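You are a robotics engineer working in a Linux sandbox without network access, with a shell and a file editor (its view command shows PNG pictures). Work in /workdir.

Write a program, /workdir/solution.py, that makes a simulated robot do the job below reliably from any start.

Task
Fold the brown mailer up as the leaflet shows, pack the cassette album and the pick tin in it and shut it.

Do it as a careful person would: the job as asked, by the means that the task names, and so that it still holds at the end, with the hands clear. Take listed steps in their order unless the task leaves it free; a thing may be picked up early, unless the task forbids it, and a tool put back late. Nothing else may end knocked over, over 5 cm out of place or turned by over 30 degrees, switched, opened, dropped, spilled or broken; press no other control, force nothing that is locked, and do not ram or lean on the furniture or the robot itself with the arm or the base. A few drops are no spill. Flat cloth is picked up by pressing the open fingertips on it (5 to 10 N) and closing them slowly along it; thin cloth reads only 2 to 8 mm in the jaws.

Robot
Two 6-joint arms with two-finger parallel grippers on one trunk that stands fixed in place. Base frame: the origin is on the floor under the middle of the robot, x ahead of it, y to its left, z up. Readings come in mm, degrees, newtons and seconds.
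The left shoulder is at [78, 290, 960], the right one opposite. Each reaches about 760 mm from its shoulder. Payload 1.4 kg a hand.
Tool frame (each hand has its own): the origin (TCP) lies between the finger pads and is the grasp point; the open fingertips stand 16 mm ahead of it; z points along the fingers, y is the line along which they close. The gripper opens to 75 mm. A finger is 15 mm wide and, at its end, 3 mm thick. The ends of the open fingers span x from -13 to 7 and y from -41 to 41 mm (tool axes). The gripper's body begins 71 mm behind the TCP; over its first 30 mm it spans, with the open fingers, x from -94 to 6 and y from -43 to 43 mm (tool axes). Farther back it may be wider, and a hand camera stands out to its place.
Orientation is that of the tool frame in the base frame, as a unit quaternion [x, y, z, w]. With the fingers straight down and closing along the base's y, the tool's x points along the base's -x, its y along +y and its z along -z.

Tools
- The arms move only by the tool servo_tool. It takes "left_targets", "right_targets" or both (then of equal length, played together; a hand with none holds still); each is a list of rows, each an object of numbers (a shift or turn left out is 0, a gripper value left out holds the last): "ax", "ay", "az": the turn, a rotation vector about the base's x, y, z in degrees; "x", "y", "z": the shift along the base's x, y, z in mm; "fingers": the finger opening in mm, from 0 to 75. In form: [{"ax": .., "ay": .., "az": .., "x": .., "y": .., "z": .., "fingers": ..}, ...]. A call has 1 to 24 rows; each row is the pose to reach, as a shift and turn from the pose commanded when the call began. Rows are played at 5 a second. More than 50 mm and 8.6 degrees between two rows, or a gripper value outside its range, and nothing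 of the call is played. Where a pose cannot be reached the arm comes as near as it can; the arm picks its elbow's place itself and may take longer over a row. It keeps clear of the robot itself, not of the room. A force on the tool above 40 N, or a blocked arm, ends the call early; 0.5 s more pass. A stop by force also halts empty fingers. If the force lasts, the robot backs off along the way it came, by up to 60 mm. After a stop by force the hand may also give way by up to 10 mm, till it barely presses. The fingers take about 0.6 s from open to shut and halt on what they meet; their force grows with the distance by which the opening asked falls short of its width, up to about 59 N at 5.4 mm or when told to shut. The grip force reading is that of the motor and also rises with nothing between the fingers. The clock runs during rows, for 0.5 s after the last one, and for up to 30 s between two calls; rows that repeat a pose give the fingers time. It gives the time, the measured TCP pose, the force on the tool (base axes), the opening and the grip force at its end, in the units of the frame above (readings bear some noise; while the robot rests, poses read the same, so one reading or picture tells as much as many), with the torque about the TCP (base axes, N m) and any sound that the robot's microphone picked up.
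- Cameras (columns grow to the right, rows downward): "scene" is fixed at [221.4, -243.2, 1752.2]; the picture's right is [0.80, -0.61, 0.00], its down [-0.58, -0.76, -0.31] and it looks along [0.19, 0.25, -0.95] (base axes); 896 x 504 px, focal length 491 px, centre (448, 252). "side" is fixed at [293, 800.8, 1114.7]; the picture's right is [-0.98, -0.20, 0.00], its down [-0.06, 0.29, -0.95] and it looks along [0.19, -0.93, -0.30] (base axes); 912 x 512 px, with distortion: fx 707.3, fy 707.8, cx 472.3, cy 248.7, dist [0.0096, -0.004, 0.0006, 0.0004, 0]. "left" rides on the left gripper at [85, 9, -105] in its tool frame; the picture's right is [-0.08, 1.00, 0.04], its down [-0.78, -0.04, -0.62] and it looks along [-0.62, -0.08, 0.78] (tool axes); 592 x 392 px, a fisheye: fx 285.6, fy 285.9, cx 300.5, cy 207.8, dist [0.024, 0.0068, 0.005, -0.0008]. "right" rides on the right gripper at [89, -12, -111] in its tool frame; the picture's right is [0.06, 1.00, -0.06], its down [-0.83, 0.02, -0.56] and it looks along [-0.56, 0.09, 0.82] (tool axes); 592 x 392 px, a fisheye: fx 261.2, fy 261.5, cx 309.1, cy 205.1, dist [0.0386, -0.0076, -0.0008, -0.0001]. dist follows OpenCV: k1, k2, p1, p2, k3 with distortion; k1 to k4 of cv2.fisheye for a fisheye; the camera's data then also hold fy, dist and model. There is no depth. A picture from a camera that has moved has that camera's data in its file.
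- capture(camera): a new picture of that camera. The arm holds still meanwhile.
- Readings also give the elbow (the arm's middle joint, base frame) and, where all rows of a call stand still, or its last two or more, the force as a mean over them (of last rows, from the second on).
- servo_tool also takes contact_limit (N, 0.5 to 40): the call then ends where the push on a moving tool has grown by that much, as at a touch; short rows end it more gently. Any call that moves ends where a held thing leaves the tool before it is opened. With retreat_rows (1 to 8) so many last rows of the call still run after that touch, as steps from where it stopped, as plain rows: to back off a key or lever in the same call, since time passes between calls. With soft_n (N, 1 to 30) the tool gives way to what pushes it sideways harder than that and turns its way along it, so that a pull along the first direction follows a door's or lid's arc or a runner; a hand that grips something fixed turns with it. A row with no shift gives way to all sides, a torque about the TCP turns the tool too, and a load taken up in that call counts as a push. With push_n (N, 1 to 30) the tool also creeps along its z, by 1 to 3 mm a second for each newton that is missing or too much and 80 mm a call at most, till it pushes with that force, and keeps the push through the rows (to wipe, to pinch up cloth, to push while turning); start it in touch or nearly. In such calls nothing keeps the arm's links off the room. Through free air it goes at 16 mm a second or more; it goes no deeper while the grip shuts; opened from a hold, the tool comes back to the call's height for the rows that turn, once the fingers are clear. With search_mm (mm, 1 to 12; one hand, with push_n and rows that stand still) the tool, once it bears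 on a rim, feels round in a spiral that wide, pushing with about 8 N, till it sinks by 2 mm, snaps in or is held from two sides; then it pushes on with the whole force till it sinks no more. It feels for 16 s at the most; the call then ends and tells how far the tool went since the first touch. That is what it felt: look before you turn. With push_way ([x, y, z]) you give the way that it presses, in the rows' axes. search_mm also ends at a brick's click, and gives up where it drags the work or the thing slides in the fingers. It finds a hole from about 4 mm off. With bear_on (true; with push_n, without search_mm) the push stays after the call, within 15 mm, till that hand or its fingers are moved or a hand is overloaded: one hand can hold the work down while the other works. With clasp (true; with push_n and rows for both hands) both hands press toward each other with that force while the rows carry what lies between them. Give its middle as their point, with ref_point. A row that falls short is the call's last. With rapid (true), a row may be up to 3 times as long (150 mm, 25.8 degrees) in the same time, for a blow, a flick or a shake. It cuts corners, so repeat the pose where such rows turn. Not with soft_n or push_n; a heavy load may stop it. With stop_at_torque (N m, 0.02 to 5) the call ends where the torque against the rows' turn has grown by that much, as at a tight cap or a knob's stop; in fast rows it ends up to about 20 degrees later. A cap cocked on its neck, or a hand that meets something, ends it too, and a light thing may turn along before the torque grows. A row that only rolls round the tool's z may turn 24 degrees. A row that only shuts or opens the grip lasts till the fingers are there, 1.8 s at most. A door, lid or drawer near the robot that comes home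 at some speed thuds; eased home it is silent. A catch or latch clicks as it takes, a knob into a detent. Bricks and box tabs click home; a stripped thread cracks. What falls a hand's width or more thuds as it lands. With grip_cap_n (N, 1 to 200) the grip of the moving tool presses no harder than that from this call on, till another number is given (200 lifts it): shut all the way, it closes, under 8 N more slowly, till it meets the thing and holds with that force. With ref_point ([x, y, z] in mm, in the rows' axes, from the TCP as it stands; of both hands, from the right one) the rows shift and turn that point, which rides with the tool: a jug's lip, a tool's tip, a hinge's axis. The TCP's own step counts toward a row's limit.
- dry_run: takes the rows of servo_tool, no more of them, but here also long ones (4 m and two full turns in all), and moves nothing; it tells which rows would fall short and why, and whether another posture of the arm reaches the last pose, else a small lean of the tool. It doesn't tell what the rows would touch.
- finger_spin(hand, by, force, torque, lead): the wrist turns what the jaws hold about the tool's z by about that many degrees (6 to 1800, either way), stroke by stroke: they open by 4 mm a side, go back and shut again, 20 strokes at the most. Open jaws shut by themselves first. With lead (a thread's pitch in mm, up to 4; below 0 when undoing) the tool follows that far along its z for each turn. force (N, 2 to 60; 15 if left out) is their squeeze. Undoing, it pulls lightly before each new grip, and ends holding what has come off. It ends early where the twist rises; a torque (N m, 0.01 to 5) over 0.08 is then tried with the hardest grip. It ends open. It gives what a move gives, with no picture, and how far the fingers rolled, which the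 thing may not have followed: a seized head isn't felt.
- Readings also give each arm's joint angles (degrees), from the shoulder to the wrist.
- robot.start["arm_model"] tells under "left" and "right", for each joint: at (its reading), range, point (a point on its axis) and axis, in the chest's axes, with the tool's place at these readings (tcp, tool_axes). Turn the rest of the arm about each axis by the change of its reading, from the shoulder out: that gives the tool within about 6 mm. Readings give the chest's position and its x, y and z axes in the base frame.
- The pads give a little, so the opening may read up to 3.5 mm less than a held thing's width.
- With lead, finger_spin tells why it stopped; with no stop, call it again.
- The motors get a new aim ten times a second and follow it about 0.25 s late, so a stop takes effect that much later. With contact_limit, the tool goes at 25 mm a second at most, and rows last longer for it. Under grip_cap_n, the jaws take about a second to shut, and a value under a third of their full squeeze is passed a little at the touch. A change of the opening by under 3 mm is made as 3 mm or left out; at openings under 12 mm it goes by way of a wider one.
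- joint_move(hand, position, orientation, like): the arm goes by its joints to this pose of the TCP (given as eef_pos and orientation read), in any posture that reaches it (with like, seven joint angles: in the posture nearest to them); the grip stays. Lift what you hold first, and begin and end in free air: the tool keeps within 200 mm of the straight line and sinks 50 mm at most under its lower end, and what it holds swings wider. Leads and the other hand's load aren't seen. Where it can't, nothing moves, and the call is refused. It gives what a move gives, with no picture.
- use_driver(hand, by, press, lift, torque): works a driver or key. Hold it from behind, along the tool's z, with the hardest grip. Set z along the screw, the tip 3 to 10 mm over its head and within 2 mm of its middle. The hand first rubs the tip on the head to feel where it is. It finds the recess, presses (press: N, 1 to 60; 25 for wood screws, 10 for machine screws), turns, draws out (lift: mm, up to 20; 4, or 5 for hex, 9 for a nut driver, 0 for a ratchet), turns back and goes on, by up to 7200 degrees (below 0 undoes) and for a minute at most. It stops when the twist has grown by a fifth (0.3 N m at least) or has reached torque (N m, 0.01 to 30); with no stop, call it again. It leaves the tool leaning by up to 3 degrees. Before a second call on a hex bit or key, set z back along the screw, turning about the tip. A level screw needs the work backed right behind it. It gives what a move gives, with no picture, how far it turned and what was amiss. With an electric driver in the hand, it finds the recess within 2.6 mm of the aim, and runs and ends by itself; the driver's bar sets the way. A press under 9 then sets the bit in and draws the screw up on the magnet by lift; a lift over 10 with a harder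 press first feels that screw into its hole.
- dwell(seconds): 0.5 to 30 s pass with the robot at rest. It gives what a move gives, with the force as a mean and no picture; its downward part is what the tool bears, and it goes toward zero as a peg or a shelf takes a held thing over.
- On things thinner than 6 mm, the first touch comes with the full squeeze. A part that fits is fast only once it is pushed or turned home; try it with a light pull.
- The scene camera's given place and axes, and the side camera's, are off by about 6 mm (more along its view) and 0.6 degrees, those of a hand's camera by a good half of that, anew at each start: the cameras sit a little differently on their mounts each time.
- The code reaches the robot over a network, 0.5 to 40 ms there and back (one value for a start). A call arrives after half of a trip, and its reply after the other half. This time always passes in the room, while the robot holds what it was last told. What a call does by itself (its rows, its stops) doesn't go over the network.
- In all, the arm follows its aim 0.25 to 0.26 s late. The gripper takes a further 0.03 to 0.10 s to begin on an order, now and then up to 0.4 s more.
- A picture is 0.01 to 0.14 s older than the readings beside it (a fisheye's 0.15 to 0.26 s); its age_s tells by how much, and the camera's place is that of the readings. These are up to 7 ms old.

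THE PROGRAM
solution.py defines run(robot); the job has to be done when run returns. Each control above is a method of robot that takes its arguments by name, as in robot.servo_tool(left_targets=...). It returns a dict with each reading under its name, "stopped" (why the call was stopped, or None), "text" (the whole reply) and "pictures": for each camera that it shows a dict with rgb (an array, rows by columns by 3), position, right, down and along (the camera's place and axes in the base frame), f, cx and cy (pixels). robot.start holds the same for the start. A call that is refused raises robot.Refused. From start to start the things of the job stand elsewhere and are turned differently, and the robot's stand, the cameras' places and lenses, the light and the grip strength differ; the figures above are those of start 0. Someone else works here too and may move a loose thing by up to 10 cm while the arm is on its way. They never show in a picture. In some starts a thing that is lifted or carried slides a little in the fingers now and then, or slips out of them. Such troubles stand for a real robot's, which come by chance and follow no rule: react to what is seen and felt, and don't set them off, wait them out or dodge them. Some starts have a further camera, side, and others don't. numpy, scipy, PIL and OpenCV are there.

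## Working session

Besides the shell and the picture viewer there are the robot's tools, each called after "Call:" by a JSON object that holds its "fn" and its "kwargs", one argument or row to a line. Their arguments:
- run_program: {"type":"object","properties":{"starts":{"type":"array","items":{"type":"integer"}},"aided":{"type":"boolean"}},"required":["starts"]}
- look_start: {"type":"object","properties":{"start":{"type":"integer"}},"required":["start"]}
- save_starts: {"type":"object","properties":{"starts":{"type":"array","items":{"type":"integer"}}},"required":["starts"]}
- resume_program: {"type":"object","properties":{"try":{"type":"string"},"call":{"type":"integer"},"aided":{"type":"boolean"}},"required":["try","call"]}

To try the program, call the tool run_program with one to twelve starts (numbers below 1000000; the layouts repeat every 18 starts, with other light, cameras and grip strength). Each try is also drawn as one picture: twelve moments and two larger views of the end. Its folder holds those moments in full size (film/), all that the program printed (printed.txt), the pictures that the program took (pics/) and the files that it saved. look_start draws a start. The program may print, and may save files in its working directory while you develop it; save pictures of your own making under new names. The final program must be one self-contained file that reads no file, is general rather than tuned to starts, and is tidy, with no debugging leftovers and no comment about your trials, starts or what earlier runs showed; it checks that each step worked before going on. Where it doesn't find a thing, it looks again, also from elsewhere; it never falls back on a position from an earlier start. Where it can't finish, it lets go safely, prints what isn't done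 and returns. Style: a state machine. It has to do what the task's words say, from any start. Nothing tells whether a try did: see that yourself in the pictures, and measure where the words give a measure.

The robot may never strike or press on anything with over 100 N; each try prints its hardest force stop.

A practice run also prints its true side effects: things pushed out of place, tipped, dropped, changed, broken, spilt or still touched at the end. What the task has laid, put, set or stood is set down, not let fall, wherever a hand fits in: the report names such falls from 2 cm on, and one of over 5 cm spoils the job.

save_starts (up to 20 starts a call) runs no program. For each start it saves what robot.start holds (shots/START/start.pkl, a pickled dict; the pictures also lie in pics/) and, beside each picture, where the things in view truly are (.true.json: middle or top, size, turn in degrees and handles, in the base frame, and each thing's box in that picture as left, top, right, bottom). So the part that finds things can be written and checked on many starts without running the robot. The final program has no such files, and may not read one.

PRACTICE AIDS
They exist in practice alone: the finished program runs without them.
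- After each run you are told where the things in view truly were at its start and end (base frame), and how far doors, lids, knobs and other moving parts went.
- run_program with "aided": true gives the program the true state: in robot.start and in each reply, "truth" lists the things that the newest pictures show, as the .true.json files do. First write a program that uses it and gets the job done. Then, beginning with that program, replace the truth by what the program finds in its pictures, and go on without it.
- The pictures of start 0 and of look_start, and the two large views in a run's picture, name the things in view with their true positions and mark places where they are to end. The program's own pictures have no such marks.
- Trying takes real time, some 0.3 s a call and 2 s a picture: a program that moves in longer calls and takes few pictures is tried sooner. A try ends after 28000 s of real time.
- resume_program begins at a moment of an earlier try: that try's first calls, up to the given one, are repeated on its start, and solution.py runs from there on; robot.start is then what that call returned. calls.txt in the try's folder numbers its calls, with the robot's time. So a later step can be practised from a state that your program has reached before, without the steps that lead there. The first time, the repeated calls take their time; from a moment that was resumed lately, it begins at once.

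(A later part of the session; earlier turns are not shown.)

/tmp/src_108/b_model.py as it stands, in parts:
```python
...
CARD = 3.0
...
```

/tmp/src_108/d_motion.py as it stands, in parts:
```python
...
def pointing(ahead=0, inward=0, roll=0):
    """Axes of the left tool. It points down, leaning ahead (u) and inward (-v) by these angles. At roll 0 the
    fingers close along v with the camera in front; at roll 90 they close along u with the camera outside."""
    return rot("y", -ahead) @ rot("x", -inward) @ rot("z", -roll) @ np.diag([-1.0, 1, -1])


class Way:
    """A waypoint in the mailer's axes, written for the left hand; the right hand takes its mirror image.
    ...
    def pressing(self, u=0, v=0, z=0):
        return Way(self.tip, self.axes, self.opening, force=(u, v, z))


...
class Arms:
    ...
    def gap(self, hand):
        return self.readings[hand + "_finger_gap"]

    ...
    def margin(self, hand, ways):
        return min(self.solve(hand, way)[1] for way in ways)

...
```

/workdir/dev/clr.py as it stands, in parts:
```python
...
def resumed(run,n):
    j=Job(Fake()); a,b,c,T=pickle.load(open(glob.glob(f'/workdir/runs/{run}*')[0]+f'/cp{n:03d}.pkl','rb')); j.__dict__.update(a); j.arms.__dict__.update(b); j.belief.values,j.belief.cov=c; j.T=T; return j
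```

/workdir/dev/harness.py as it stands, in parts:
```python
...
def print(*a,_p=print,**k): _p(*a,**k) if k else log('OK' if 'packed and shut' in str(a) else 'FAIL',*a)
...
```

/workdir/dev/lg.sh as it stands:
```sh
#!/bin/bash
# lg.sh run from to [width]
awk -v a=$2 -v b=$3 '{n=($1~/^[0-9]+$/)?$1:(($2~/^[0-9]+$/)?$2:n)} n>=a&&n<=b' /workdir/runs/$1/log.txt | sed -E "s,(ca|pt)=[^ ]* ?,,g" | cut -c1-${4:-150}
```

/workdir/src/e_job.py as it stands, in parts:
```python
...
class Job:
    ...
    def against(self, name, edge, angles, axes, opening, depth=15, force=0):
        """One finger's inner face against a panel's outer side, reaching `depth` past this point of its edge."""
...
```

```bash
cd /workdir && cat src/f_machine.py; dev/lg.sh 113_start64 125 230 200 | head -130
```

```text
    # ------------------------------------------------------------ the state machine

    def next_state(self):
        """The first step whose result is not there, by what was last seen, and what it is to be done to."""
        if self.failures:
            return State.RECOVER, ()
        if self.work_place is None:
            return State.SURVEY, ()
        if self.missing():
            return State.FIND_THINGS, ()
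        for hand, name in self.held.items():
            if name in THINGS:
                return State.PACK if len(self.locked) == 2 else State.SET_ASIDE, (name, hand)
        for name in THINGS:
            if name in self.things and (len(self.locked) == 2 or self.in_the_way(name) and self.tries[State.PICK_UP, (name,)] < 4):
                return State.PICK_UP, (name,)
        return self.next_for_lid() if len(self.locked) == 2 else self.next_for_tray()

    def next_for_tray(self):
        fold = self.belief
        if fold["front"] < 33:
            if fold["back"] < 15 and fold["right wing"] < 15:
                return State.HOOK_WING, ()
            if fold["back"] < 15 or not self.in_place(1.2):
                return State.LIFT_LID, ()
            return State.FOLD_BACK if fold["back"] < 60 else State.RAISE_FRONT, ()
        if fold["front"] < 72:
            return State.FOLD_FRONT, ()
        for hand in HANDS:
            for ear, state in (("back", State.FOLD_BACK_EAR), ("front", State.FOLD_FRONT_EAR)):
                if fold[f"{hand} {ear} ear"] < 60 and fold[hand + " outer"] < 25:
                    return state, (hand,)
        hand = "left" if self.locked else "right"
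        outer, rim, inner = self.side_angles(hand)
        if outer < 30:
            return State.HOOK_SIDE if 2 * outer + rim + inner < 10 else State.RAISE_SIDE, (hand,)
        return State.SEAT_SIDE if outer > 80 and rim + inner > 150 else State.LOCK_SIDE, (hand,)

    def next_for_lid(self):
        fold = self.belief
        for hand in HANDS[::-1]:
            if fold["lid"] < UPRIGHT and hand + " wing" not in self.creased:
                return State.FOLD_WING, (hand,)
        if fold["lid"] < 60:
            return State.SHUT_LID if fold["tuck"] > 33 and "tuck" in self.creased else State.BEND_TUCK, ("left",)
        if not self.covered or fold["back"] + fold["lid"] < (175 if self.tries[State.PRESS_LID, ("left",)] else 179):
            return State.PRESS_LID, ("left",)
        return State.DONE, ()

    def recover(self):
        """After a step that failed: frees the hands of the mailer, and looks at all of it afresh."""
        for hand in HANDS:
            if self.held[hand] in THINGS and self.arms.grip(hand, 0, 20) > self.load_width - 9:
                self.arms.move({hand: [self.here(hand).back(30)]}, 15, hold=3)
            else:
                self.let_go(hand, np.clip(self.arms.gap(hand) + 12, 32 * bool(self.held[hand]), WIDE), 45)
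        for hand in HANDS:
            if not self.held[hand] and self.failures == 1:
                self.step_aside(hand)
            elif not self.held[hand]:
                self.travel(hand, self.lookout(hand, self.failures + 1), 130)
        if self.work_place is not None:
            self.check({name: (self.belief[name], 4) for name in FOLDS}, 10)

    def put_back(self, hand):
        if self.held[hand] in THINGS:
            way = self.grasp(hand, self.load)[0]
            way.opening = 0
            self.travel(hand, way.shifted(z=15), 125, self.load[5])
            self.set_down(hand, way, 30, 60)

    def withdraw(self, hand):
        if self.held[hand] not in THINGS:
            self.release(hand)
            self.travel(hand, self.lookout(hand, 0), 130)

    def attempt(self, purpose, step, *arguments):
        try:
            step(*arguments)
        except Failed as failure:
            print(f"While trying to {purpose.format(*arguments)}: {failure}")
            return False
        return True

    def run(self):
        state, arguments = self.next_state()
        while state is not State.DONE and self.tries[state, arguments] < TRIES.get(state, 5) and self.failures < 5:
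            self.tries[state, arguments] += 1
            worked = self.attempt(state.value, getattr(self, state.name.lower()), *arguments)
            self.failures = 0 if worked else self.failures + 1
            state, arguments = self.next_state()
        for hand in HANDS:
            self.attempt("put back what the {} hand holds", self.put_back, hand)
            self.attempt("withdraw the {} hand", self.withdraw, hand)
        if state is State.DONE:
            print("The mailer is folded, packed and shut.")
        else:
            left = ["fold the tray"] * (len(self.locked) < 2) + [f"pack the {name}" for name in THINGS if name not in self.packed]
            print(f"Could not {state.value.format(*arguments)}. Not done: {', '.join(left + ['shut the mailer'])}.")


class State(Enum):
    SURVEY = "find the mailer"
    FIND_THINGS = "find the cassette and the tin"
    PICK_UP = "pick up the {}"
    SET_ASIDE = "move the {} out of the way"
    HOOK_WING = "get a wing of the lid off the table"
    LIFT_LID = "lift the lid"
    FOLD_BACK = "fold up the back wall"
    RAISE_FRONT = "get the front wall off the table"
    FOLD_FRONT = "fold up the front wall"
    FOLD_BACK_EAR = "fold in the {} back ear"
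    FOLD_FRONT_EAR = "fold in the {} front ear"
    HOOK_SIDE = "get the {} side flap off the table"
    RAISE_SIDE = "fold up the {} side wall"
    LOCK_SIDE = "roll the {} side wall into its slots"
    SEAT_SIDE = "press the {} side wall's tabs home"
    PACK = "pack the {}"
    FOLD_WING = "fold in the lid's {} wing"
    BEND_TUCK = "fold the tuck flap"
    SHUT_LID = "shut the lid"
    PRESS_LID = "press the lid home"
    RECOVER = "get clear of the mailer and look at it"
    DONE = "done"


TRIES = {State.HOOK_WING: 10, State.HOOK_SIDE: 8, State.PICK_UP: 10, State.FIND_THINGS: 10, State.RECOVER: 30}


def run(robot):
    Job(robot).run()
125 drag r(-51 48 32) g2 e(4 -1 1) F(2 -1 0)  bm=[421,-4,739]-90/0 F=88
128 SEE 58 e(0 0 0)  | F:87 |  2s
129 hold_front r(-51 50 29) g2 e(3 1 -1) F(1 -2 9)  bm=[428,-3,739]-90/0
132 SEE 59 e(-1 0 0)  | F:87 |  2s
133 travel l(90 174 42) g3 e(-1 -1 -1) F(-2 0 1)  
134 fold_back_ear l(89 128 21) g3 e(-2 -2 0) F(-1 1 0)  
135 fold_back_ear l(28 105 36) g3 e(-2 0 -1) F(1 0 -1)  bm=[427,-3,739]-90/0 B=78 lbe=87
136 fold_back_ear l(43 66 32) g3 e(1 -1 1) F(-2 1 1)  B=67 lbe=148
137 fold_back_ear l(14 178 86) g3 e(0 1 0) F(2 0 -1)  lbe=83
140 SEE 80 e(1 0 0)  | lbe:85 B:69 |  3s
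140 STATE FOLD_FRONT_EAR left t=322
141 travel l(-51 117 41) g60 e(-3 0 -1) F(0 0 1)  
142 fold_front_ear l(-9 78 51) g60 e(5 0 1) F(-2 1 1)  bm=[428,-3,739]-90/0 lfe=84
143 fold_front_ear l(-26 44 49) g60 e(5 0 0) F(2 0 -1)  lfe=154
144 fold_front_ear l(-13 105 104) g60 e(4 -2 2) F(0 0 -1)  lfe=87
147 SEE 63 e(0 -1 0)  | lfe:91 |  2s
147 STATE FOLD_BACK_EAR right t=342
148 let_go r(-53 50 32) g2 e(4 0 2) F(-1 1 2)  bm=[430,-4,739]-90/0
150 let_go r(-49 86 76) g32 e(5 2 2) F(0 0 -1)  bm=[433,-7,739]-88/0 F=73
151 travel r(4 200 111) g60 e(4 0 1) F(-1 0 0)  
153 travel l(-57 48 71) g36 e(1 0 1) F(0 0 1)  B=68
154 hold_front l(-55 48 31) g36 e(0 0 1) F(0 0 1)  
156 hold_front l(-49 48 31) g2 e(5 0 0) F(0 -2 9)  bm=[433,-11,739]-90/0 F=87
159 SEE 75 e(0 0 -1)  | F:89 |  2s
160 travel r(89 174 40) g3 e(-2 0 -3) F(0 0 1)  
161 fold_back_ear r(88 127 24) g3 e(-2 -3 3) F(-1 0 1)  
162 fold_back_ear r(29 104 38) g3 e(0 0 1) F(1 1 -1)  bm=[431,-12,739]-92/0 rbe=84 B=79
163 fold_back_ear r(43 65 34) g3 e(0 -2 3) F(-2 1 1)  bm=[431,-12,739]-91/0 rbe=147 B=65
164 fold_back_ear r(13 178 87) g3 e(0 1 1) F(2 0 -1)  rbe=83
167 SEE 90 e(1 -1 -1)  | rbe:83 B:66 |  3s
167 STATE FOLD_FRONT_EAR right t=382
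168 travel r(-47 118 45) g60 e(-2 1 1) F(0 0 0)  
169 fold_front_ear r(-9 79 48) g60 e(4 1 0) F(-1 1 1)  bm=[432,-11,739]-91/0 rfe=78
170 fold_front_ear r(-26 44 47) g60 e(4 1 -1) F(2 0 -1)  rfe=147
171 fold_front_ear r(-12 106 103) g60 e(3 -1 3) F(0 0 -1)  rfe=82
174 SEE 72 e(0 -1 -1)  | rfe:83 |  2s
174 STATE HOOK_SIDE right t=402
175 travel r(1 188 19) g40 e(1 -1 1) F(0 0 1)  
178 SEE 77 e(1 -1 0)  |  |  2s
179 hook r(-3 190 2) g40 e(-3 2 0) F(-1 0 4)  
180 hook r(-5 192 2) g40 e(-5 2 0) F(0 0 4)  
181 hook r(-4 196 2) g40 e(-4 3 0) F(-2 0 6)  
182 hook r(-4 198 2) g40 e(-4 2 -1) F(0 -1 5)  
183 hook r(-3 199 1) g40 e(-3 1 -1) F(0 0 0)  
184 hook r(-4 202 1) g40 e(-4 2 -2) F(0 0 1)  
185 hook r(-3 198 0) g40 e(-3 -2 0) F(-2 5 6)  
187 hook r(3 154 55) g40 e(3 -12 3) F(0 0 -1)  bm=[433,-10,739]-90/0 row=1
188 hook r(3 193 53) g40 e(3 -3 1) F(2 0 -1)  
191 SEE 87 e(1 -1 -1)  | row:-1 rwt:5 riw:-1 |  3s
191 STATE HOOK_SIDE right t=433
192 travel r(0 188 18) g40 e(0 -1 -1) F(0 0 1)  
195 SEE 80 e(1 0 -1)  |  |  2s
196 hook r(-3 191 2) g40 e(-3 4 0) F(1 0 7)  row=0
197 hook r(-4 193 3) g40 e(-4 3 0) F(0 0 2)  
198 hook r(-4 195 2) g40 e(-4 3 0) F(-2 1 5)  
199 hook r(-2 199 1) g40 e(-2 4 -1) F(1 -1 2)  
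200 hook r(-2 195 1) g40 e(-2 -3 0) F(-3 4 1)  
202 hook r(-1 162 57) g40 e(-1 -1 3) F(0 3 1)  bm=[433,-9,739]-90/0 riw=14 rwt=48
203 hook r(0 192 55) g40 e(0 -1 1) F(1 0 0)  riw=-1 rwt=21
206 SEE 87 e(1 -1 0)  | row:-0 rwt:18 riw:0 |  3s
206 STATE RAISE_SIDE right t=458
207 travel r(-8 214 19) g37 e(-2 2 1) F(0 0 1)  
208 raise_side r(-3 183 35) g2 e(3 -2 1) F(-1 -2 0)  bm=[434,-8,739]-90/0 riw=4 rwt=32 row=10
210 raise_side r(-2 130 41) g2 e(4 -10 0) F(-2 4 1)  bm=[436,-6,739]-89/0 riw=8 rwt=104 row=8 rbe=82
211 raise_side r(-6 82 94) g2 e(0 -5 -1) F(-2 3 -3)  bm=[435,-7,739]-89/0 rfe=89 riw=-3 rwt=29 row=86 rbe=88
212 raise_side r(-5 130 125) g36 e(1 -2 0) F(0 0 -1)  bm=[434,-7,739]-90/0 rfe=82 riw=1 rwt=46 row=42 rbe=83
215 SEE 71 e(1 -1 0)  | row:42 rwt:45 riw:0 |  3s
215 STATE LOCK_SIDE right t=482
216 travel r(3 179 48) g51 e(1 -1 -3) F(-1 0 0)  
217 roll_side r(-2 84 60) g48 e(-5 -4 4) F(-1 1 3)  rfe=89 riw=15 rwt=58 row=88 rbe=95
218 let_go l(-54 53 33) g2 e(3 -1 2) F(-1 0 0)  bm=[435,-7,739]-90/0 riw=14
220 let_go l(-49 87 78) g32 e(4 1 1) F(0 0 -1)  bm=[436,-7,739]-90/0 F=78
221 travel l(50 99 76) g36 e(2 -1 0) F(0 0 1)  rwt=59
222 hold_ear l(29 101 37) g36 e(-1 1 0) F(0 0 0)  
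224 hold_ear l(13 110 21) g2 e(-6 3 -3) F(-1 2 6)  bm=[434,-6,739]-88/0 rfe=87 riw=6 rwt=73 row=84 rbe=89 rlw=14 lbe=72
225 hold_ear l(17 111 25) g2 e(3 0 1) F(0 0 0)  bm=[435,-7,739]-89/0 rfe=88 rwt=72 rlw=26
226 tuck_side r(7 79 62) g39 e(9 -5 13) F(0 1 1)  bm=[435,-5,739]-89/0 rfe=101 riw=12 rwt=69 row=90 rbe=90
227 tuck_side r(12 73 60) g36 e(18 -13 17) F(-1 0 7)  rfe=100 riw=22 rwt=67
228 tuck_side r(16 83 45) g40 e(24 -6 25) F(-10 -2 30)  bm=[436,-6,739]-88/0 rfe=88 riw=55 rwt=59 row=86 rbe=89 lbe=71
230 seat_tabs r(20 96 46) g13 e(26 -4 30) F(-13 -2 34)  bm=[439,-8,739]-86/0 rfe=89 riw=94 rwt=47 row=88 lbe=70
```

```bash
cd /workdir && for d in runs/10[38]_start* runs/113_start* runs/096_start*; do n=$(grep -m1 "STATE FOLD_FRONT t" $d/log.txt | awk '{print $1}'); [ -z "$n" ] && continue; echo "== $d $(dev/lg.sh $(basename $d) $((n+1)) $((n+13)) 300 | grep -E "sweep|pin |SEE|VIS" | sed -E 's/.*\) +(bm=\[[^]]*\]([-0-9]+)\/[0-9]+)? ?(F=[0-9]+)?.*/\2 \3/; ' | tr '\n' '|') $(dev/lg.sh $(basename $d) $((n+1)) $((n+13)) 300 | grep -E "SEE|VIS" | head -1)"; done
```

```text
== runs/103_start37 -93 |-93 F=85| F=127|-94 | |-94 | | 134 SEE 64 e(2 0 0)  | F:83 lfe:-15 rfe:-15 |  4s
== runs/103_start38  | F=80|-91 F=125|-93 | | | | 125 SEE 68 e(1 -2 0)  | F:81 lfe:-13 rfe:-12 |  3s
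== runs/103_start40 -90 | F=84|-91 F=132|-93 | | | | 115 SEE 66 e(-1 -1 0)  | F:82 lfe:-12 rfe:-15 |  3s
== runs/103_start41  | F=84| F=130|-92 | | | | 133 SEE 73 e(1 0 0)  | F:81 lfe:-14 rfe:-15 |  4s
== runs/103_start42 -91 | F=82| F=130|-93 | | | | 135 SEE 69 e(-1 -3 -1)  | F:83 lfe:-13 rfe:-15 |  3s
== runs/103_start44  | F=82|-91 |-92 | | | | 143 SEE 39 e(0 -2 0)  | F:88 lfe:-16 rfe:-9 |  3s
== runs/103_start45  | F=82|-91 F=128|-92 | | | | 136 SEE 53 e(4 -1 0)  | F:88 lfe:-16 rfe:-14 |  3s
== runs/103_start46  | F=83| F=126|-93 | | | | 116 SEE 34 e(-2 1 0)  | F:85 lfe:-11 rfe:-15 |  3s
== runs/103_start49 -89 | F=85|-90 F=132|-91 | | | | 144 SEE 33 e(0 0 -1)  | F:88 lfe:-14 rfe:-9 |  4s
== runs/103_start50  | F=84| F=127|-91 | | | | 134 SEE 66 e(0 -1 0)  | F:83 lfe:-12 rfe:-15 |  4s
== runs/103_start53  | F=86| F=127|-92 | | | | 138 SEE 49 e(1 -2 0)  | F:82 lfe:-11 rfe:-14 |  3s
== runs/108_start22  F=53|-91 F=84| F=128|-93 | | | | 115 SEE 59 e(3 0 -1)  | F:82 lfe:-13 rfe:-12 |  4s
== runs/108_start23  | F=83| F=133|-92 | | | | 133 SEE 82 e(-2 -1 -1)  | F:83 lfe:-13 rfe:-11 |  4s
== runs/108_start26  | F=82|-90 |-92 | | | | 143 SEE 42 e(1 -1 0)  | F:88 lfe:-15 rfe:-10 |  4s
== runs/108_start28  F=53| F=81|-91 F=128|-94 | | | | 159 VIS 29 e(-4 2 0) F:89/82 | F:89 lfe:-13 rfe:-15 |  4s
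== runs/108_start32  | F=85|-91 |-93 | | | | 116 SEE 59 e(-2 0 0)  | F:82 lfe:-15 rfe:-15 |  4s
== runs/108_start35  | F=87|-90 F=129|-91 | | | | 138 SEE 85 e(1 -2 0)  | F:84 lfe:-14 rfe:-15 |  4s
== runs/108_start36  | F=86|-91 F=129|-92 | |-92 | | 138 SEE 58 e(0 -1 0)  | F:82 lfe:-13 rfe:-16 |  4s
== runs/108_start39  | F=84| |-92 | 
== runs/108_start43 -90 | F=86| |-92 | | | | 115 SEE 59 e(1 -3 -1)  | F:85 lfe:-14 rfe:-15 |  4s
== runs/108_start47  | F=80|-90 F=127|-92 | | | | 133 SEE 55 e(0 -3 -1)  | F:80 lfe:-11 rfe:-13 |  4s
== runs/108_start51  | F=84| F=130|-92 | | | | 114 SEE 51 e(1 0 0)  | F:89 lfe:-16 rfe:-15 |  4s
== runs/108_start52  | F=84| F=129|-93 | | | | 148 SEE 48 e(1 1 -1)  | F:91 lfe:-15 rfe:-15 |  4s
== runs/113_start55  | F=85| F=130|-88 | | | | 114 SEE 55 e(3 0 0)  | F:83 lfe:-15 rfe:-16 |  4s
== runs/113_start56  | F=81|-91 F=128|-92 | | | | 148 SEE 50 e(2 -1 0)  | F:88 lfe:-14 rfe:-14 |  4s
== runs/113_start57 -91 | F=85| |-93 | | | | 115 SEE 64 e(-2 -4 -1)  | F:81 lfe:-10 rfe:-10 |  4s
== runs/113_start59  | F=82|-91 |-93 | | | | 134 SEE 69 e(1 0 0)  | F:79 lfe:-9 rfe:-9 |  4s
== runs/113_start60 -91 | F=84| F=129|-92 | | | | 148 SEE 63 e(-2 -1 0)  | F:84 lfe:-12 rfe:-15 |  4s
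== runs/113_start63  | F=84| |-91 | | | | 116 SEE 67 e(2 -1 0)  | F:85 lfe:-13 rfe:-18 |  4s
== runs/113_start64  | F=82|-98 F=100|-100 F=129| F=73| | | 116 VIS 46 e(0 0 0) F:80/73 | F:80 lfe:-4 rfe:-2 |  6s
== runs/113_start65  | F=84|-90 F=127|-92 | | | | 125 SEE 82 e(3 -3 0)  | F:83 lfe:-11 rfe:-11 |  4s
== runs/113_start66  | F=82|-94 |-96 | | | | 149 SEE 95 e(-2 0 0)  | F:84 lfe:-13 rfe:-15 |  3s
== runs/113_start67  | F=81|-91 F=127|-93 | | | | 147 SEE 48 e(-4 0 0)  | F:85 lfe:-15 rfe:-15 |  3s
== runs/113_start68  | F=84|-90 |-91 | | | | 116 SEE 64 e(0 1 0)  | F:85 lfe:-14 rfe:-14 |  4s
== runs/113_start71  |-91 F=85| | | | | | 140 SEE 55 e(1 -1 -1)  | F:81 lfe:-12 rfe:-15 |  4s
== runs/096_start18  | F=87|-90 |-92 | | | | 133 SEE 65 e(4 -1 0)  | F:85 lfe:-18 rfe:-16 |  3s
== runs/096_start19 -90 | F=84| F=129|-90 | 
== runs/096_start20  | F=82| F=129|-94 | | | | 142 SEE 54 e(1 0 0)  | F:81 lfe:-11 rfe:-15 |  2s
== runs/096_start21 -90 | F=82|-90 |-92 | |-92 | | 114 SEE 52 e(-3 -2 0)  | F:84 lfe:-14 rfe:-15 |  3s
== runs/096_start25  | F=84| F=127|-92 | | | | 114 SEE 69 e(3 -1 0)  | F:82 lfe:-12 rfe:-12 |  2s
== runs/096_start27  | F=87| F=129|-89 | | | | 116 SEE 63 e(4 -1 0)  | F:87 lfe:-16 rfe:-12 |  3s
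== runs/096_start29  | F=84|-90 F=128|-92 | | | | 115 SEE 66 e(0 -3 0)  | F:86 lfe:-11 rfe:-11 |  2s
== runs/096_start30  | F=85| |-95 | | | | 135 SEE 57 e(4 -1 1)  | F:81 lfe:-12 rfe:-14 |  3s
== runs/096_start31  | F=82| |-93 | | | | 143 SEE 52 e(0 -1 0)  | F:86 lfe:-13 rfe:-15 |  3s
== runs/096_start33  | F=86|-90 |-91 | | | | 114 SEE 58 e(0 -1 0)  | F:84 lfe:-11 rfe:-14 |  3s
== runs/096_start34  | F=83| |-92 | | | | 135 SEE 34 e(-1 1 -1)  | F:90 lfe:-17 rfe:-15 |  3s
```

```bash
cd /workdir && cat src/d_motion.py
```

```text
# ---------------------------------------------------------------- moving

TIP = np.array([2.0, 0, 15.5])      # between the fingertips, in the tool's axes
NARROW, WIDE = 3, 75                # finger openings
ROW_KEYS = ("x", "y", "z", "ax", "ay", "az", "fingers")


def pointing(ahead=0, inward=0, roll=0):
    """Axes of the left tool. It points down, leaning ahead (u) and inward (-v) by these angles. At roll 0 the
    fingers close along v with the camera in front; at roll 90 they close along u with the camera outside."""
    return rot("y", -ahead) @ rot("x", -inward) @ rot("z", -roll) @ np.diag([-1.0, 1, -1])


class Way:
    """A waypoint in the mailer's axes, written for the left hand; the right hand takes its mirror image.
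    `finger` (-1, 1) puts that fingertip, not the middle, at the point; `force` is what the hand presses with."""

    def __init__(self, point, axes, opening=NARROW, finger=0, force=(0, 0, 0)):
        self.axes, self.opening, self.force = axes, opening, np.array(force, float)
        self.contact = TIP + [0, finger * opening / 2, 0]
        self.tip = np.array(point, float) + axes @ (TIP - self.contact)

    def shifted(self, u=0, v=0, z=0):
        return Way(self.tip + [u, v, z], self.axes, self.opening)

    def back(self, distance):
        return self.shifted(*(-distance * self.axes[:, 2]))

    def pressing(self, u=0, v=0, z=0):
        return Way(self.tip, self.axes, self.opening, force=(u, v, z))


def route_length(ways):
    return np.linalg.norm(np.diff([way.tip for way in ways], axis=0), axis=1).sum()


def mirror(hand):
    return np.diag([1.0, SIDE[hand], 1])


class Arms:
    """Plays waypoints on the arms, making up for their errors, their softness and their friction."""

    def __init__(self, robot, belief):
        self.robot, self.belief, self.readings = robot, belief, robot.start
        self.sent, self.aim, self.bend, self.lead, self.opening = {}, {}, {}, {}, {}
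        self.halted, self.clicks = False, 0
        self.held = dict.fromkeys(HANDS)        # what each hand holds
        for hand in HANDS:
            self.start_afresh(hand)

    def start_afresh(self, hand):
        self.sent[hand] = self.aim[hand] = self.joints(hand)
        self.bend[hand] = self.lead[hand] = np.zeros(6)
        self.opening[hand] = float(np.clip(self.gap(hand), 0, WIDE))

    def command(self, hand):
        return self.aim[hand] + self.lead[hand] + self.bend[hand]

    def joints(self, hand):
        axes = Rotation.from_quat(self.readings[hand + "_orientation"]).as_matrix()
        return inverse(SIDE[hand], np.array(self.readings[hand + "_eef_pos"]), axes)[0]

    def mailer_axes(self, hand):
        x, y, yaw = self.belief["place"]
        return np.array([x, y, self.belief["table"]]), rot("z", yaw) @ mirror(hand)

    def from_room(self, hand, point, axes):
        origin, mailer = self.mailer_axes(hand)
        return (point - origin) @ mailer, mailer.T @ axes @ mirror(hand)

    def tip(self, hand):
        """Where the fingertips and the tool's axes are, in the mailer's axes."""
        tcp, axes = true_pose(hand, self.joints(hand), self.belief.values)
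        return self.from_room(hand, tcp + axes @ TIP, axes)

    def gap(self, hand):
        return self.readings[hand + "_finger_gap"]

    def force(self, hand):
        force = self.readings.get(hand + "_mean force", self.readings[hand + "_wrist_force"])
        return np.array(force) @ self.mailer_axes(hand)[1]

    def solve(self, hand, way):
        origin, mailer = self.mailer_axes(hand)
        tcp = origin + mailer @ (way.tip - way.axes @ TIP)
        return readings_for(hand, tcp, mailer @ way.axes @ mirror(hand), self.belief.values)

    def margin(self, hand, ways):
        return min(self.solve(hand, way)[1] for way in ways)

    def balls(self, hand, way):
        return hand_balls(hand, self.solve(hand, way)[0], way.opening, self.belief.values)

    def crowding(self, hand, ways, obstacles, load):
        """How badly a route comes near these points, the other hand and the ends of the arm's reach."""
        side, other, values, total = SIDE[hand], OTHER[hand], self.belief.values, 0
        middles, sizes = hand_balls(other, self.joints(other), self.opening[other], values)
        obstacles, sizes = np.vstack([middles, obstacles]), np.pad(sizes + 10, (0, len(obstacles)))
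        postures = [self.solve(hand, way)[0] for way in ways]
        for start, end, first, last in zip(ways, ways[1:], postures, postures[1:]):
            length = np.linalg.norm(end.tip - start.tip) + np.abs(last - first).max()
            count = int(length / 20) + 1
            for share in (np.arange(count) + 0.5) / count:
                q, margin = between(side, first, last, share)
                balls = hand_balls(hand, q, start.opening + share * (end.opening - start.opening), values, load)
                room = min(room_between(*balls, obstacles, sizes) - 20, 10 * (margin - 3), beam_clearance(side, q))
                total += length / count * (1 + min(room, 0) ** 2 / 10)
        return total

    def stretch(self, hand, way):
        """The straight stretch from the present aim to a waypoint: its length, its turn, and a function along it."""
        side, first, last = SIDE[hand], self.aim[hand], self.solve(hand, way)[0]
        torques = levers(side, last, mirror(hand) @ way.contact) @ self.mailer_axes(hand)[1] @ way.force
        bends = self.bend[hand], np.degrees(torques / STIFFNESS)
        openings = self.opening[hand], way.opening
        poses = [forward(side, first + share * (last - first))[:2] for share in np.linspace(0, 1, 5)]
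        swing = 4 * max(np.linalg.norm(turn_vector(a[1].T @ b[1])) for a, b in zip(poses, poses[1:]))

        def advance(share):
            q = between(side, first, last, share)[0]
            self.lead[hand] = np.clip(self.lead[hand] + 2 * (q - self.aim[hand]), -FRICTION_LAG, FRICTION_LAG)
            self.aim[hand], self.bend[hand] = q, bends[0] + share * (bends[1] - bends[0])
            self.opening[hand] = openings[0] + share * (openings[1] - openings[0])
            return self.command(hand), self.opening[hand]

        length = max(np.linalg.norm(poses[-1][0] - poses[0][0]), 3 * np.abs(bends[1] - bends[0]).max(),
                     abs(openings[1] - openings[0]) / 2)
        return length, swing + np.linalg.norm(bends[1] - bends[0]), advance

    def move(self, paths, step=35, hold=0):
        """Goes through each hand's waypoints, by `step` mm a row at most, then stands for `hold` rows."""
        rows = {hand: [] for hand in paths}
        for i in range(max(map(len, paths.values()))):
            stretches = {hand: self.stretch(hand, path[min(i, len(path) - 1)]) for hand, path in paths.items()}
            count = int(max(max(length / step, swing / 6.5) for length, swing, _ in stretches.values())) + 1
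            for hand, (_, _, advance) in stretches.items():
                rows[hand] += [advance((k + 1) / count) for k in range(count)]
        rows = {hand: row + row[-1:] * hold for hand, row in rows.items()}
        while any(rows.values()):
            lead_in = (1 / 3, 2 / 3) if self.halted else ()
            rows = {hand: [(self.sent[hand] + share * (row[0][0] - self.sent[hand]), row[0][1]) for share in lead_in] + row
                    for hand, row in rows.items()}
            played = max(self.play({hand: row[:24] for hand, row in rows.items()}), len(lead_in) + 1)
            rows = {hand: row[played + self.halted:] if len(row) > played + hold * self.halted else [] for hand, row in rows.items()}

    def settle(self, hand):
        """Takes the pose of the free, resting arm for the one that it was sent to, so that the next move makes up the rest."""
        self.aim[hand] = self.joints(hand)
        self.sent[hand] = self.aim[hand] + self.lead[hand]

    def grip(self, hand, opening, force=200):
        self.opening[hand] = opening
        self.play({hand: [(self.command(hand), opening)] * 3}, grip_cap_n=force)
        return self.gap(hand)

    def play(self, rows, **options):
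        """Plays rows of joint angles and openings in one call. Gives how many of them were played."""
        targets, count, before = {}, len(next(iter(rows.values()))), dict(self.sent)
        for hand in HANDS:
            start, start_axes = forward(SIDE[hand], self.sent[hand])[:2]
            for q, opening in rows.get(hand, [(self.command(hand), 0)] * count * self.halted):
                tcp, axes = forward(SIDE[hand], q)[:2]
                numbers = [*(tcp - start), *turn_vector(axes @ start_axes.T)] + [min(max(opening, 0), WIDE)] * (hand in rows)
                targets.setdefault(hand + "_targets", []).append(dict(zip(ROW_KEYS, map(float, numbers))))
                self.sent[hand] = q
        try:
            self.readings = self.robot.servo_tool(**targets, **options)
        except self.robot.Refused as refusal:
            self.sent = before
            raise Failed(f"a move was refused: {refusal}")
        stop, short = self.readings["stopped"], re.search(r"out of reach.*?row (\d+)", self.readings["text"])
        self.halted = bool(stop or short)
        self.clicks += (self.readings.get("heard") or "").count("click")
        if stop:
            self.sent = {hand: self.joints(hand) for hand in HANDS}
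            if "left the tool" in stop and not any(self.held[hand] in THINGS for hand in rows):
                return int(re.search(r"row (\d+)", stop + " row 24")[1])
            for hand in rows:
                self.start_afresh(hand)
            raise Failed(f"a move was stopped: {stop}")
        if short:
            self.sent.update({hand: self.joints(hand) + self.lead[hand] + self.bend[hand] for hand in rows})
            return int(short[1])
        return count
```

```bash
cd /workdir && cat dev/build.sh && cat dev/harness.py 2>/dev/null | head -150; ls dev
```

```text
#!/bin/bash
# usage: build.sh 'python statements on j' [run call]   |   build.sh final
cd /workdir
cat src/[a-z]_*.py > solution.py
[ "$1" = final ] && exit
python3 - "$@" >> solution.py <<'P'
import sys,glob,base64,zlib
print(open('dev/harness.py').read())
print('def experiment(j):\n    '+sys.argv[1].replace('\n','\n    '))
if len(sys.argv)>2:
    d=glob.glob(f'runs/{sys.argv[2]}*')[0]; n=int(sys.argv[3])
    print('RESUME=',(n,base64.b64encode(zlib.compress(open(f'{d}/cp{n:03d}.pkl','rb').read()))))
else: print('RESUME=None')
P
python3 -m py_compile solution.py


# ---- dev harness
import pickle, json, base64, zlib, copy
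np.set_printoptions(precision=1,suppress=True,linewidth=200)
_LOG=open('log.txt','w')
def log(*a): print(*a,file=_LOG,flush=True)
_AB={'front wall':'F','back wall':'B','lid':'L','tuck flap':'T'}
def _ab(n):
    n=n.replace('brown mailer ',''); return _AB.get(n) or ''.join(w[0] for w in n.split())
def _v(a): return '('+' '.join(f'{x:.1f}' for x in a)+')'
def _i(a): return "("+" ".join(str(round(x)) for x in a)+")"
class Spy:
    def __init__(s,robot,n): s.r=robot; s.n=n; s.start=robot.start; s.Refused=robot.Refused; s.seen={}; s.T={}; s.note(robot.start); s.pics=[]
    def note(s,r):
        for t in r.get('truth',[]): s.T[_ab(t['name'])]={**t,'n':s.n}
    def news(s):
        o=[]
        for k,t in s.T.items():
            x=(f"{t['now']:.0f}" if abs(t['now'])>0.5 else "0") if 'now' in t else (f"{[int(c) for c in t['centre']]}{t['yaw']:.0f}/{t['tilt']}".replace(' ','') if 'tilt' in t else '0')
            if s.seen.get(k,'0')!=x: o.append(f'{k}={x}')
            s.seen[k]=x
        return ' '.join(o)
    def __getattr__(s,name):
        def f(**k):
            s.n+=1; r=getattr(s.r,name)(**k); s.note(r)
            ex={a:b for a,b in r.items() if not a.startswith(('left','right','chest')) and a not in('text','t','truth','pictures','stops so far') and b}
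            if ex: log('   !!',s.n,str(ex.get('stopped') or ex)[:90])
            if 'short' in r.get('text','') or 'near' in r.get('text',''): log('   ??',s.n,[l for l in r['text'].split('\n') if 'short' in l or 'near' in l][:1])
            return r
        return f
QUIET=[]
_move=Arms.move
def _m(s,paths,*a,**k):
    import sys
    try: _move(s,paths,*a,**k)
    finally:
        o=f"{s.robot.n} {sys._getframe(1).f_code.co_name} "
        for h in paths:
            p=s.tip(h)[0]; m=s.margin(h,paths[h]); o+=f"{h[0]}{_i(p)} g{s.readings[h+'_finger_gap']:.0f} e{_i(p-paths[h][-1].tip)} F{_i(s.force(h))} "+(f'M{m:.0f} ' if m<3 else '')
        if not QUIET: log(o,s.robot.news())
        checkpoint()
Arms.move=_m
_take=Job.take
def _t(s,camera):
    v=_take(s,camera); r=s.robot
    pickle.dump(dict(camera=camera,picture=v.lens,joints=v.joints,values=s.belief.values,cov=s.belief.cov,truth=r.T,arms={h:(s.arms.joints(h),s.arms.readings[h+'_finger_gap']) for h in HANDS}),open(f'view{r.n:03d}.pkl','wb')); return v
Job.take=_t
_TR={'front':'F','back':'B','lid':'L','tuck':'T',**{f'{h} {n}':h[0]+k for h in HANDS for n,k in(('front ear','fe'),('back ear','be'),('wing','lw'),('outer','ow'),('rim','wt'),('inner','iw'))}}
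_check=Job.check
def _c(s,folds,slide=4):
    B=s.belief; r=s.robot; pre=(dict(B.values),B.cov.copy(),folds,slide,set(s.locked),dict(s.held)); n0=r.n; t0=time.process_time()
    fit=_check(s,folds,slide); T=r.T; pickle.dump(pre,open(f'pre{r.n:03d}.pkl','wb')); tag='SEE'; o=' '.join(f'{_TR[n]}:{B[n]:.0f}' for n in folds if abs(B[n])>3 or len(folds)<6)
    if T:
        m=T['bm']; p=np.array([*m['centre'][:2],m['yaw']+90])
        if not hasattr(s,'gauge'): s.gauge=(B['place']-p)*[1,1,0]
        e=B['place']-p-s.gauge; bad=[f"{_TR[n]}:{B[n]:.0f}/{T[_TR[n]]['now']:.0f}" for n in FOLDS if _TR[n] in T and T[_TR[n]].get('n',0)>n0 and abs(B[n]-T[_TR[n]]['now'])>(10 if 'ear' in n else 7)]
        if bad or (np.abs(e)>[9,7,2.5]).any(): tag='VIS'
        o=f"e{_i(e)} {' '.join(bad)} | {o}"
    else: o=f"{_i(B['place'])} {o}"
    log(r.n,tag,f'{fit:.0f}',o,'|',r.news(),f'{time.process_time()-t0:.0f}s'); checkpoint(); return fit
Job.check=_c
_ft=Belief.find_thing
def _f(s,name,views,blocks):
    b,fit=_ft(s,name,views,blocks); r=_JOB.robot; t=r.T.get({'cassette':'ca','tin':'pt'}[name])
    log(r.n,'THING',name,_i(b),f'fit {fit[0]:.2f} {fit[1]:.2f}',f"e{_i([*(b[:2]-t['centre'][:2]),(b[3]-t['yaw']+90)%180-90])} tilt {t['tilt']}" if t else ''); return b,fit
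Belief.find_thing=_f
_ns=Job.next_state; STOP=[]
import time
def _n(s):
    r=_ns(s); log(s.robot.n,'STATE',r[0].name,*r[1],f"t={s.arms.readings['t']:.0f}"); checkpoint()
    if r[0].name in STOP: raise SystemExit
    return r
Job.next_state=_n
def print(*a,_p=print,**k): _p(*a,**k) if k else log('OK' if 'packed and shut' in str(a) else 'FAIL',*a)
def checkpoint():
    j=_JOB; st=({k:v if k!='tries' else {(a.name,b):c for (a,b),c in v.items()} for k,v in j.__dict__.items() if k not in('robot','arms','belief')},{k:v for k,v in j.arms.__dict__.items() if k not in('robot','belief','readings')},(j.belief.values,j.belief.cov),j.robot.T)
    pickle.dump(st,open(f'cp{j.robot.n:03d}.pkl','wb'))
def snap(*cams):
    for c in cams: _JOB.take(c)
    log(_JOB.robot.n,'snap',cams,_JOB.robot.news()); checkpoint()
def need(k,lo,hi=999):
    x=_JOB.robot.T[k]['now']
    if not lo<=x<=hi: raise Failed(f'{k}={x}')
def run(robot):
    global _JOB
    j=_JOB=Job(Spy(robot,RESUME[0] if RESUME else 0))
    if RESUME:
        a,b,c,T=pickle.loads(zlib.decompress(base64.b64decode(RESUME[1]))); j.__dict__.update(a); j.tries=Counter({(State[x],y):z for (x,y),z in j.tries.items()}); j.arms.__dict__.update(b); j.belief.values,j.belief.cov=c; j.robot.T={**T,**j.robot.T}
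    try: experiment(j)
    except SystemExit: pass
    except Exception:
        import traceback; log(' | '.join(l.strip()[:150] for l in traceback.format_exc().split('\n')[-9:] if not l.startswith('    '))); snap('side' if 'side' in robot.start['pictures'] else 'scene')
    j.robot.seen={}; log('END',j.robot.news())
armarm.pkl
bads.py
build.sh
clr.py
ds.py
e1.py
e2.py
e3.py
ed.py
feas.py
fitk.py
fitkin.py
harness.py
last.sh
lg.sh
lgt.sh
lib0.py
mk.sh
mont.py
mv.py
rall.py
rc.py
rect.py
replay.py
rt.py
scan2.py
scanev.py
smoke.py
sq.py
sum.py
t1.py
t10.py
t11.py
t12.py
t2.py
t3.py
t4.py
t5.py
t6.py
t7.py
t8.py
t9.py
th.py
ths.py
trk.py
vis0.py
vw.py
wg.py
```

```bash
cd /workdir && cat dev/clr.py; cat dev/ed.py
```

```text
"""offline clearance tool: from dev.clr import *"""
import glob,json,pickle,copy,sys
exec(''.join(open(f).read() for f in sorted(glob.glob('/workdir/src/[a-z]_*.py'))))
np.set_printoptions(precision=1,suppress=True,linewidth=200)
class Fake:
    class Refused(Exception): pass
    start=pickle.load(open('/workdir/shots/0/start.pkl','rb'))
def job(place=(375,0,0),size=(96,59,57.5),table=740):
    j=Job(Fake()); B=j.belief; B.set('place',place,0); B.set('size',size,0); B.set('table',table,0)
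    for h in HANDS: B.values[h+' joints'][:]=0
    return j
def truth(n):
    T={}
    for f in glob.glob(f'/workdir/shots/{n}/pics/*.true.json'):
        for t in json.load(open(f))['things']: T[t['name'].replace('brown mailer ','')]=t
    return T
_C={}
def cloud(op):
    op=round(op)
    if op in _C: return _C[op]
    P=[];S=[]
    for s in (0,4,8,13,19,26,34,43,52,61,70,78):
        w=np.interp(s,[0,10,50,65,78],[4,13,45,62,94]); t=np.interp(s,[0,50,80],[3,18,18])
        for x in np.linspace(-w,6.5,2+int(w/10)):
            for y in(-op/2-t,-op/2,op/2,op/2+t): P.append((x,y,15.5-s)); S.append(s)
    for x in np.linspace(-94,10,10):
        for y in np.linspace(-45,45,9):
            for z in(-70,-85,-101):
                if z==-70 or abs(y)>44 or x in(-94,10): P.append((x,y,z)); S.append(100)
    for z in np.arange(-200,-100,14):
        for t in range(0,360,30): P.append((-44+31*cos(t),31*sin(t),z)); S.append(150)
    for x in(75,102):
        for y in(-22,0,22):
            for z in(-95,-125): P.append((x,y,z)); S.append(200)
    for x in range(-10,101,12): P.append((x,0,-135)); S.append(200)
    _C[op]=np.array(P,float),np.array(S); return _C[op]
def pts(way):
    P,S=cloud(way.opening); return way.tip+(P-TIP)@way.axes.T,S
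AB={'F':'front','B':'back','L':'lid','T':'tuck',**{''.join(w[0] for w in n.split()):n for n in FOLDS if ' ' in n}}
def state(j,**k):
    v={n:0.0 for n in FOLDS}; v.update({AB[a]:b for a,b in k.items()}); v.update(place=np.zeros(3),table=0,size=j.belief['size']); return place_panels(v)
def dist(P,st):
    out={'table':P[:,2]}
    for n,p in st[0].items():
        A,o=st[1][n]; q=(P-o)@A; sides=unit(np.roll(p.outline,-1,0)-p.outline); d=q[:,None,:2]-p.outline
        c=d[...,0]*sides[:,1]-d[...,1]*sides[:,0]; m=p.outline.mean(0)-p.outline[0]
        c=c*-np.sign(m[0]*sides[0,1]-m[1]*sides[0,0]); e=c.max(1); z=np.abs(q[:,2]-1.5)-1.5
        out[n]=np.hypot(np.maximum(e,0),np.maximum(z,0))
    return out
def clear(way,st,skip=10):
    """(clearance, panel, part); near the tip less room is asked for. Left-hand frame."""
    P,S=pts(way); k=S>skip; D=dist(P[k],st); best=(99,'',0)
    for n,d in D.items():
        d=d*np.maximum(1,45/S[k]); i=d.argmin()
        if d[i]<best[0]: best=(round(d[i]),n,int(S[k][i]))
    return best
def apart(wl,wr):
    from scipy.spatial import cKDTree
    return round(cKDTree(pts(wl)[0]).query(pts(wr)[0]*[1,-1,1])[0].min())
def low(way,v0=195):
    P=pts(way)[0]; P=P[P[:,1]>v0]; return round(P[:,2].min()) if len(P) else 999
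def xrange_(j,ways,hand='left',y=0,yaw=0,m=2):
    p=j.belief.values['place'].copy(); ok=[]
    for x in range(280,501,10):
        j.belief.values['place'][:]=(x,y,yaw)
        if j.arms.margin(hand,ways)>=m: ok.append(x)
    j.belief.values['place'][:]=p; return (ok[0],ok[-1]) if ok else None
def record(j,f):
    """ways that f() would play: {hand:[ways]}"""
    R={h:[] for h in HANDS}
    def move(paths,*a,**k):
        for h,p in paths.items(): R[h]+=p
    j.arms.move=move; j.arms.settle=lambda h:None; j.arms.grip=lambda h,o:2.0; j.check=lambda *a,**k:None
    j.travel=lambda h,w,z:R[h].append(w); j.here=lambda h:R[h][-1]
    f(); return R
def ball(way,hand='left'): return (way.tip+way.axes@(np.array([-64,0,-39])-TIP))*[1,SIDE[hand],1]
def gapq(ql,qr,ol=3,orr=3):
    from scipy.spatial.distance import cdist
    C=[]
    for s,q,o in((1,ql,ol),(-1,qr,orr)):
        t,A,J,_=forward(s,q); P,S=cloud(o); P=t+P[S!=150]@A.T; w=t+A@[-44,0,-120]
        X=np.array([w,(w+J[4])/2,J[4],(J[4]+J[3])/2,J[3],J[3]*.8+J[2]*.2,J[3]*.6+J[2]*.4])
        C.append((np.vstack([P,X]),np.r_[np.zeros(len(P)),[48,48,50,52,55,50,45]]))
    return round((cdist(C[0][0],C[1][0])-C[0][1][:,None]-C[1][1]).min())
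def cmdq(j,hand,way):
    q=j.arms.solve(hand,way)[0]; return q+np.degrees(levers(SIDE[hand],q,mirror(hand)@way.contact)@j.arms.mailer_axes(hand)[1]@way.force/STIFFNESS)
def gap(j,wl,wr): return gapq(cmdq(j,'left',wl),cmdq(j,'right',wr),wl.opening,wr.opening)
AB.update(rlw='right wing',llw='left wing',low='left outer',row='right outer',lwt='left rim',rwt='right rim',liw='left inner',riw='right inner')
def wrist(j,w,st):
    'clearance of the fat wrist to the mailer (left hand)'
    o,M=j.arms.mailer_axes('left'); J=(forward(1,j.arms.solve('left',w)[0])[2][3:5]-o)@M; X=np.vstack([J,J.mean(0),w.tip+w.axes@[-46,0,-135]])
    return round(min(d.min() for d in dist(X,st).values())-50)
gapq0=gapq
def armballs(s,q):
    t,A,J,sp=forward(s,q); w=t+A@[-44,0,-110]
    X=np.array([w,(w+J[4])/2,J[4],J[4]+40*sp[4],J[4]+78*sp[4],(J[4]+J[3])/2+35*sp[4],J[3],J[3]*.8+J[2]*.2,J[3]*.6+J[2]*.4])
    return X,np.array([32,32,34,36,38,36,42,40,40])
def gapq(ql,qr,ol=3,orr=3):
    from scipy.spatial.distance import cdist
    C=[]
    for s,q,o in((1,ql,ol),(-1,qr,orr)):
        t,A,J,_=forward(s,q); P,S=cloud(o); P=t+P[S!=150]@A.T; X,r=armballs(s,q)
        C.append((np.vstack([P,X]),np.r_[np.zeros(len(P)),r]))
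    return round((cdist(C[0][0],C[1][0])-C[0][1][:,None]-C[1][1]).min())
def wrist(j,w,st):
    o,M=j.arms.mailer_axes('left'); X,r=armballs(1,j.arms.solve('left',w)[0])
    return round(min((d-r).min() for d in dist((X-o)@M,st).values()))
def resumed(run,n):
    j=Job(Fake()); a,b,c,T=pickle.load(open(glob.glob(f'/workdir/runs/{run}*')[0]+f'/cp{n:03d}.pkl','rb')); j.__dict__.update(a); j.arms.__dict__.update(b); j.belief.values,j.belief.cov=c; j.T=T; return j
import re
def sub(name,new,f='/workdir/src/e_job.py'):
    """replace (or delete, or append) a method"""
    f=f if f[0]=='/' else '/workdir/src/'+f; s=open(f).read()
    m=re.search(r'    def '+name+r'\(.*?(?=\n    def |\n    # ---|\n\n[A-Za-z#]|\Z)',s,re.S)
    if not m: s=s.rstrip('\n')+'\n\n'+new.strip('\n')+'\n'
    elif new: s=s[:m.start()]+new.strip('\n')+'\n'+s[m.end():]
    else: s=s[:m.start()]+s[m.end()+1:]
    open(f,'w').write(s)
def rep(a,b,f='/workdir/src/e_job.py'):
    f=f if f[0]=='/' else '/workdir/src/'+f; s=open(f).read(); assert s.count(a)==1,(s.count(a),a); open(f,'w').write(s.replace(a,b))
```

```bash
cd /workdir && python3 - <<'P'
from dev.clr import *
j=resumed('113_start64',104); a,b,h=j.belief['size']; print(a,b,h,j.belief['place'])
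for vh,vf in ((25,37),(20,32),(15,30),(10,25),(25,20),(10,37)):
    hold = Way((b - 22, vh, CARD), pointing(9, 36, 90))
    def before(wall, force=0):
        axes = pointing(*(np.interp(wall, (50, 110), keys) for keys in ((36, 48), (22, 36))), 90)
        return j.against("front", (1 - b - h, vf), [wall], axes, np.interp(wall, (110, 145), (34, 20)), 12, force)
    print(vh,vf,[gap(j,before(w,f),hold.pressing(-4,0,-13)) for w,f in ((60,1),(90,3),(115,5),(130,5),(145,5),(155,5))],[gap(j,before(w),hold) for w in (60,90,115,130,145,155)],[round(j.arms.margin('left',[before(w)])) for w in (44,90,130,155)],round(j.arms.margin('right',[hold])))
P
```

```text
100.20287448489276 53.79735895032391 58.074652514032586 [413.6  -6.9  -1.4]
25 37 [25, 28, 33, 34, 30, 27] [44, 31, 28, 29, 33, 33] [26, 27, 24, 21] 62
20 32 [18, 18, 23, 24, 22, 20] [42, 28, 22, 23, 28, 29] [26, 28, 24, 22] 62
15 30 [16, 12, 17, 18, 15, 17] [41, 26, 20, 21, 24, 26] [26, 28, 24, 22] 62
10 25 [13, 5, 8, 9, 7, 12] [39, 23, 16, 17, 21, 22] [26, 29, 24, 22] 63
25 20 [16, 12, 17, 17, 15, 17] [41, 26, 19, 21, 24, 26] [26, 30, 24, 22] 62
10 37 [17, 14, 19, 20, 17, 18] [42, 27, 20, 21, 25, 27] [26, 27, 24, 21] 63
```

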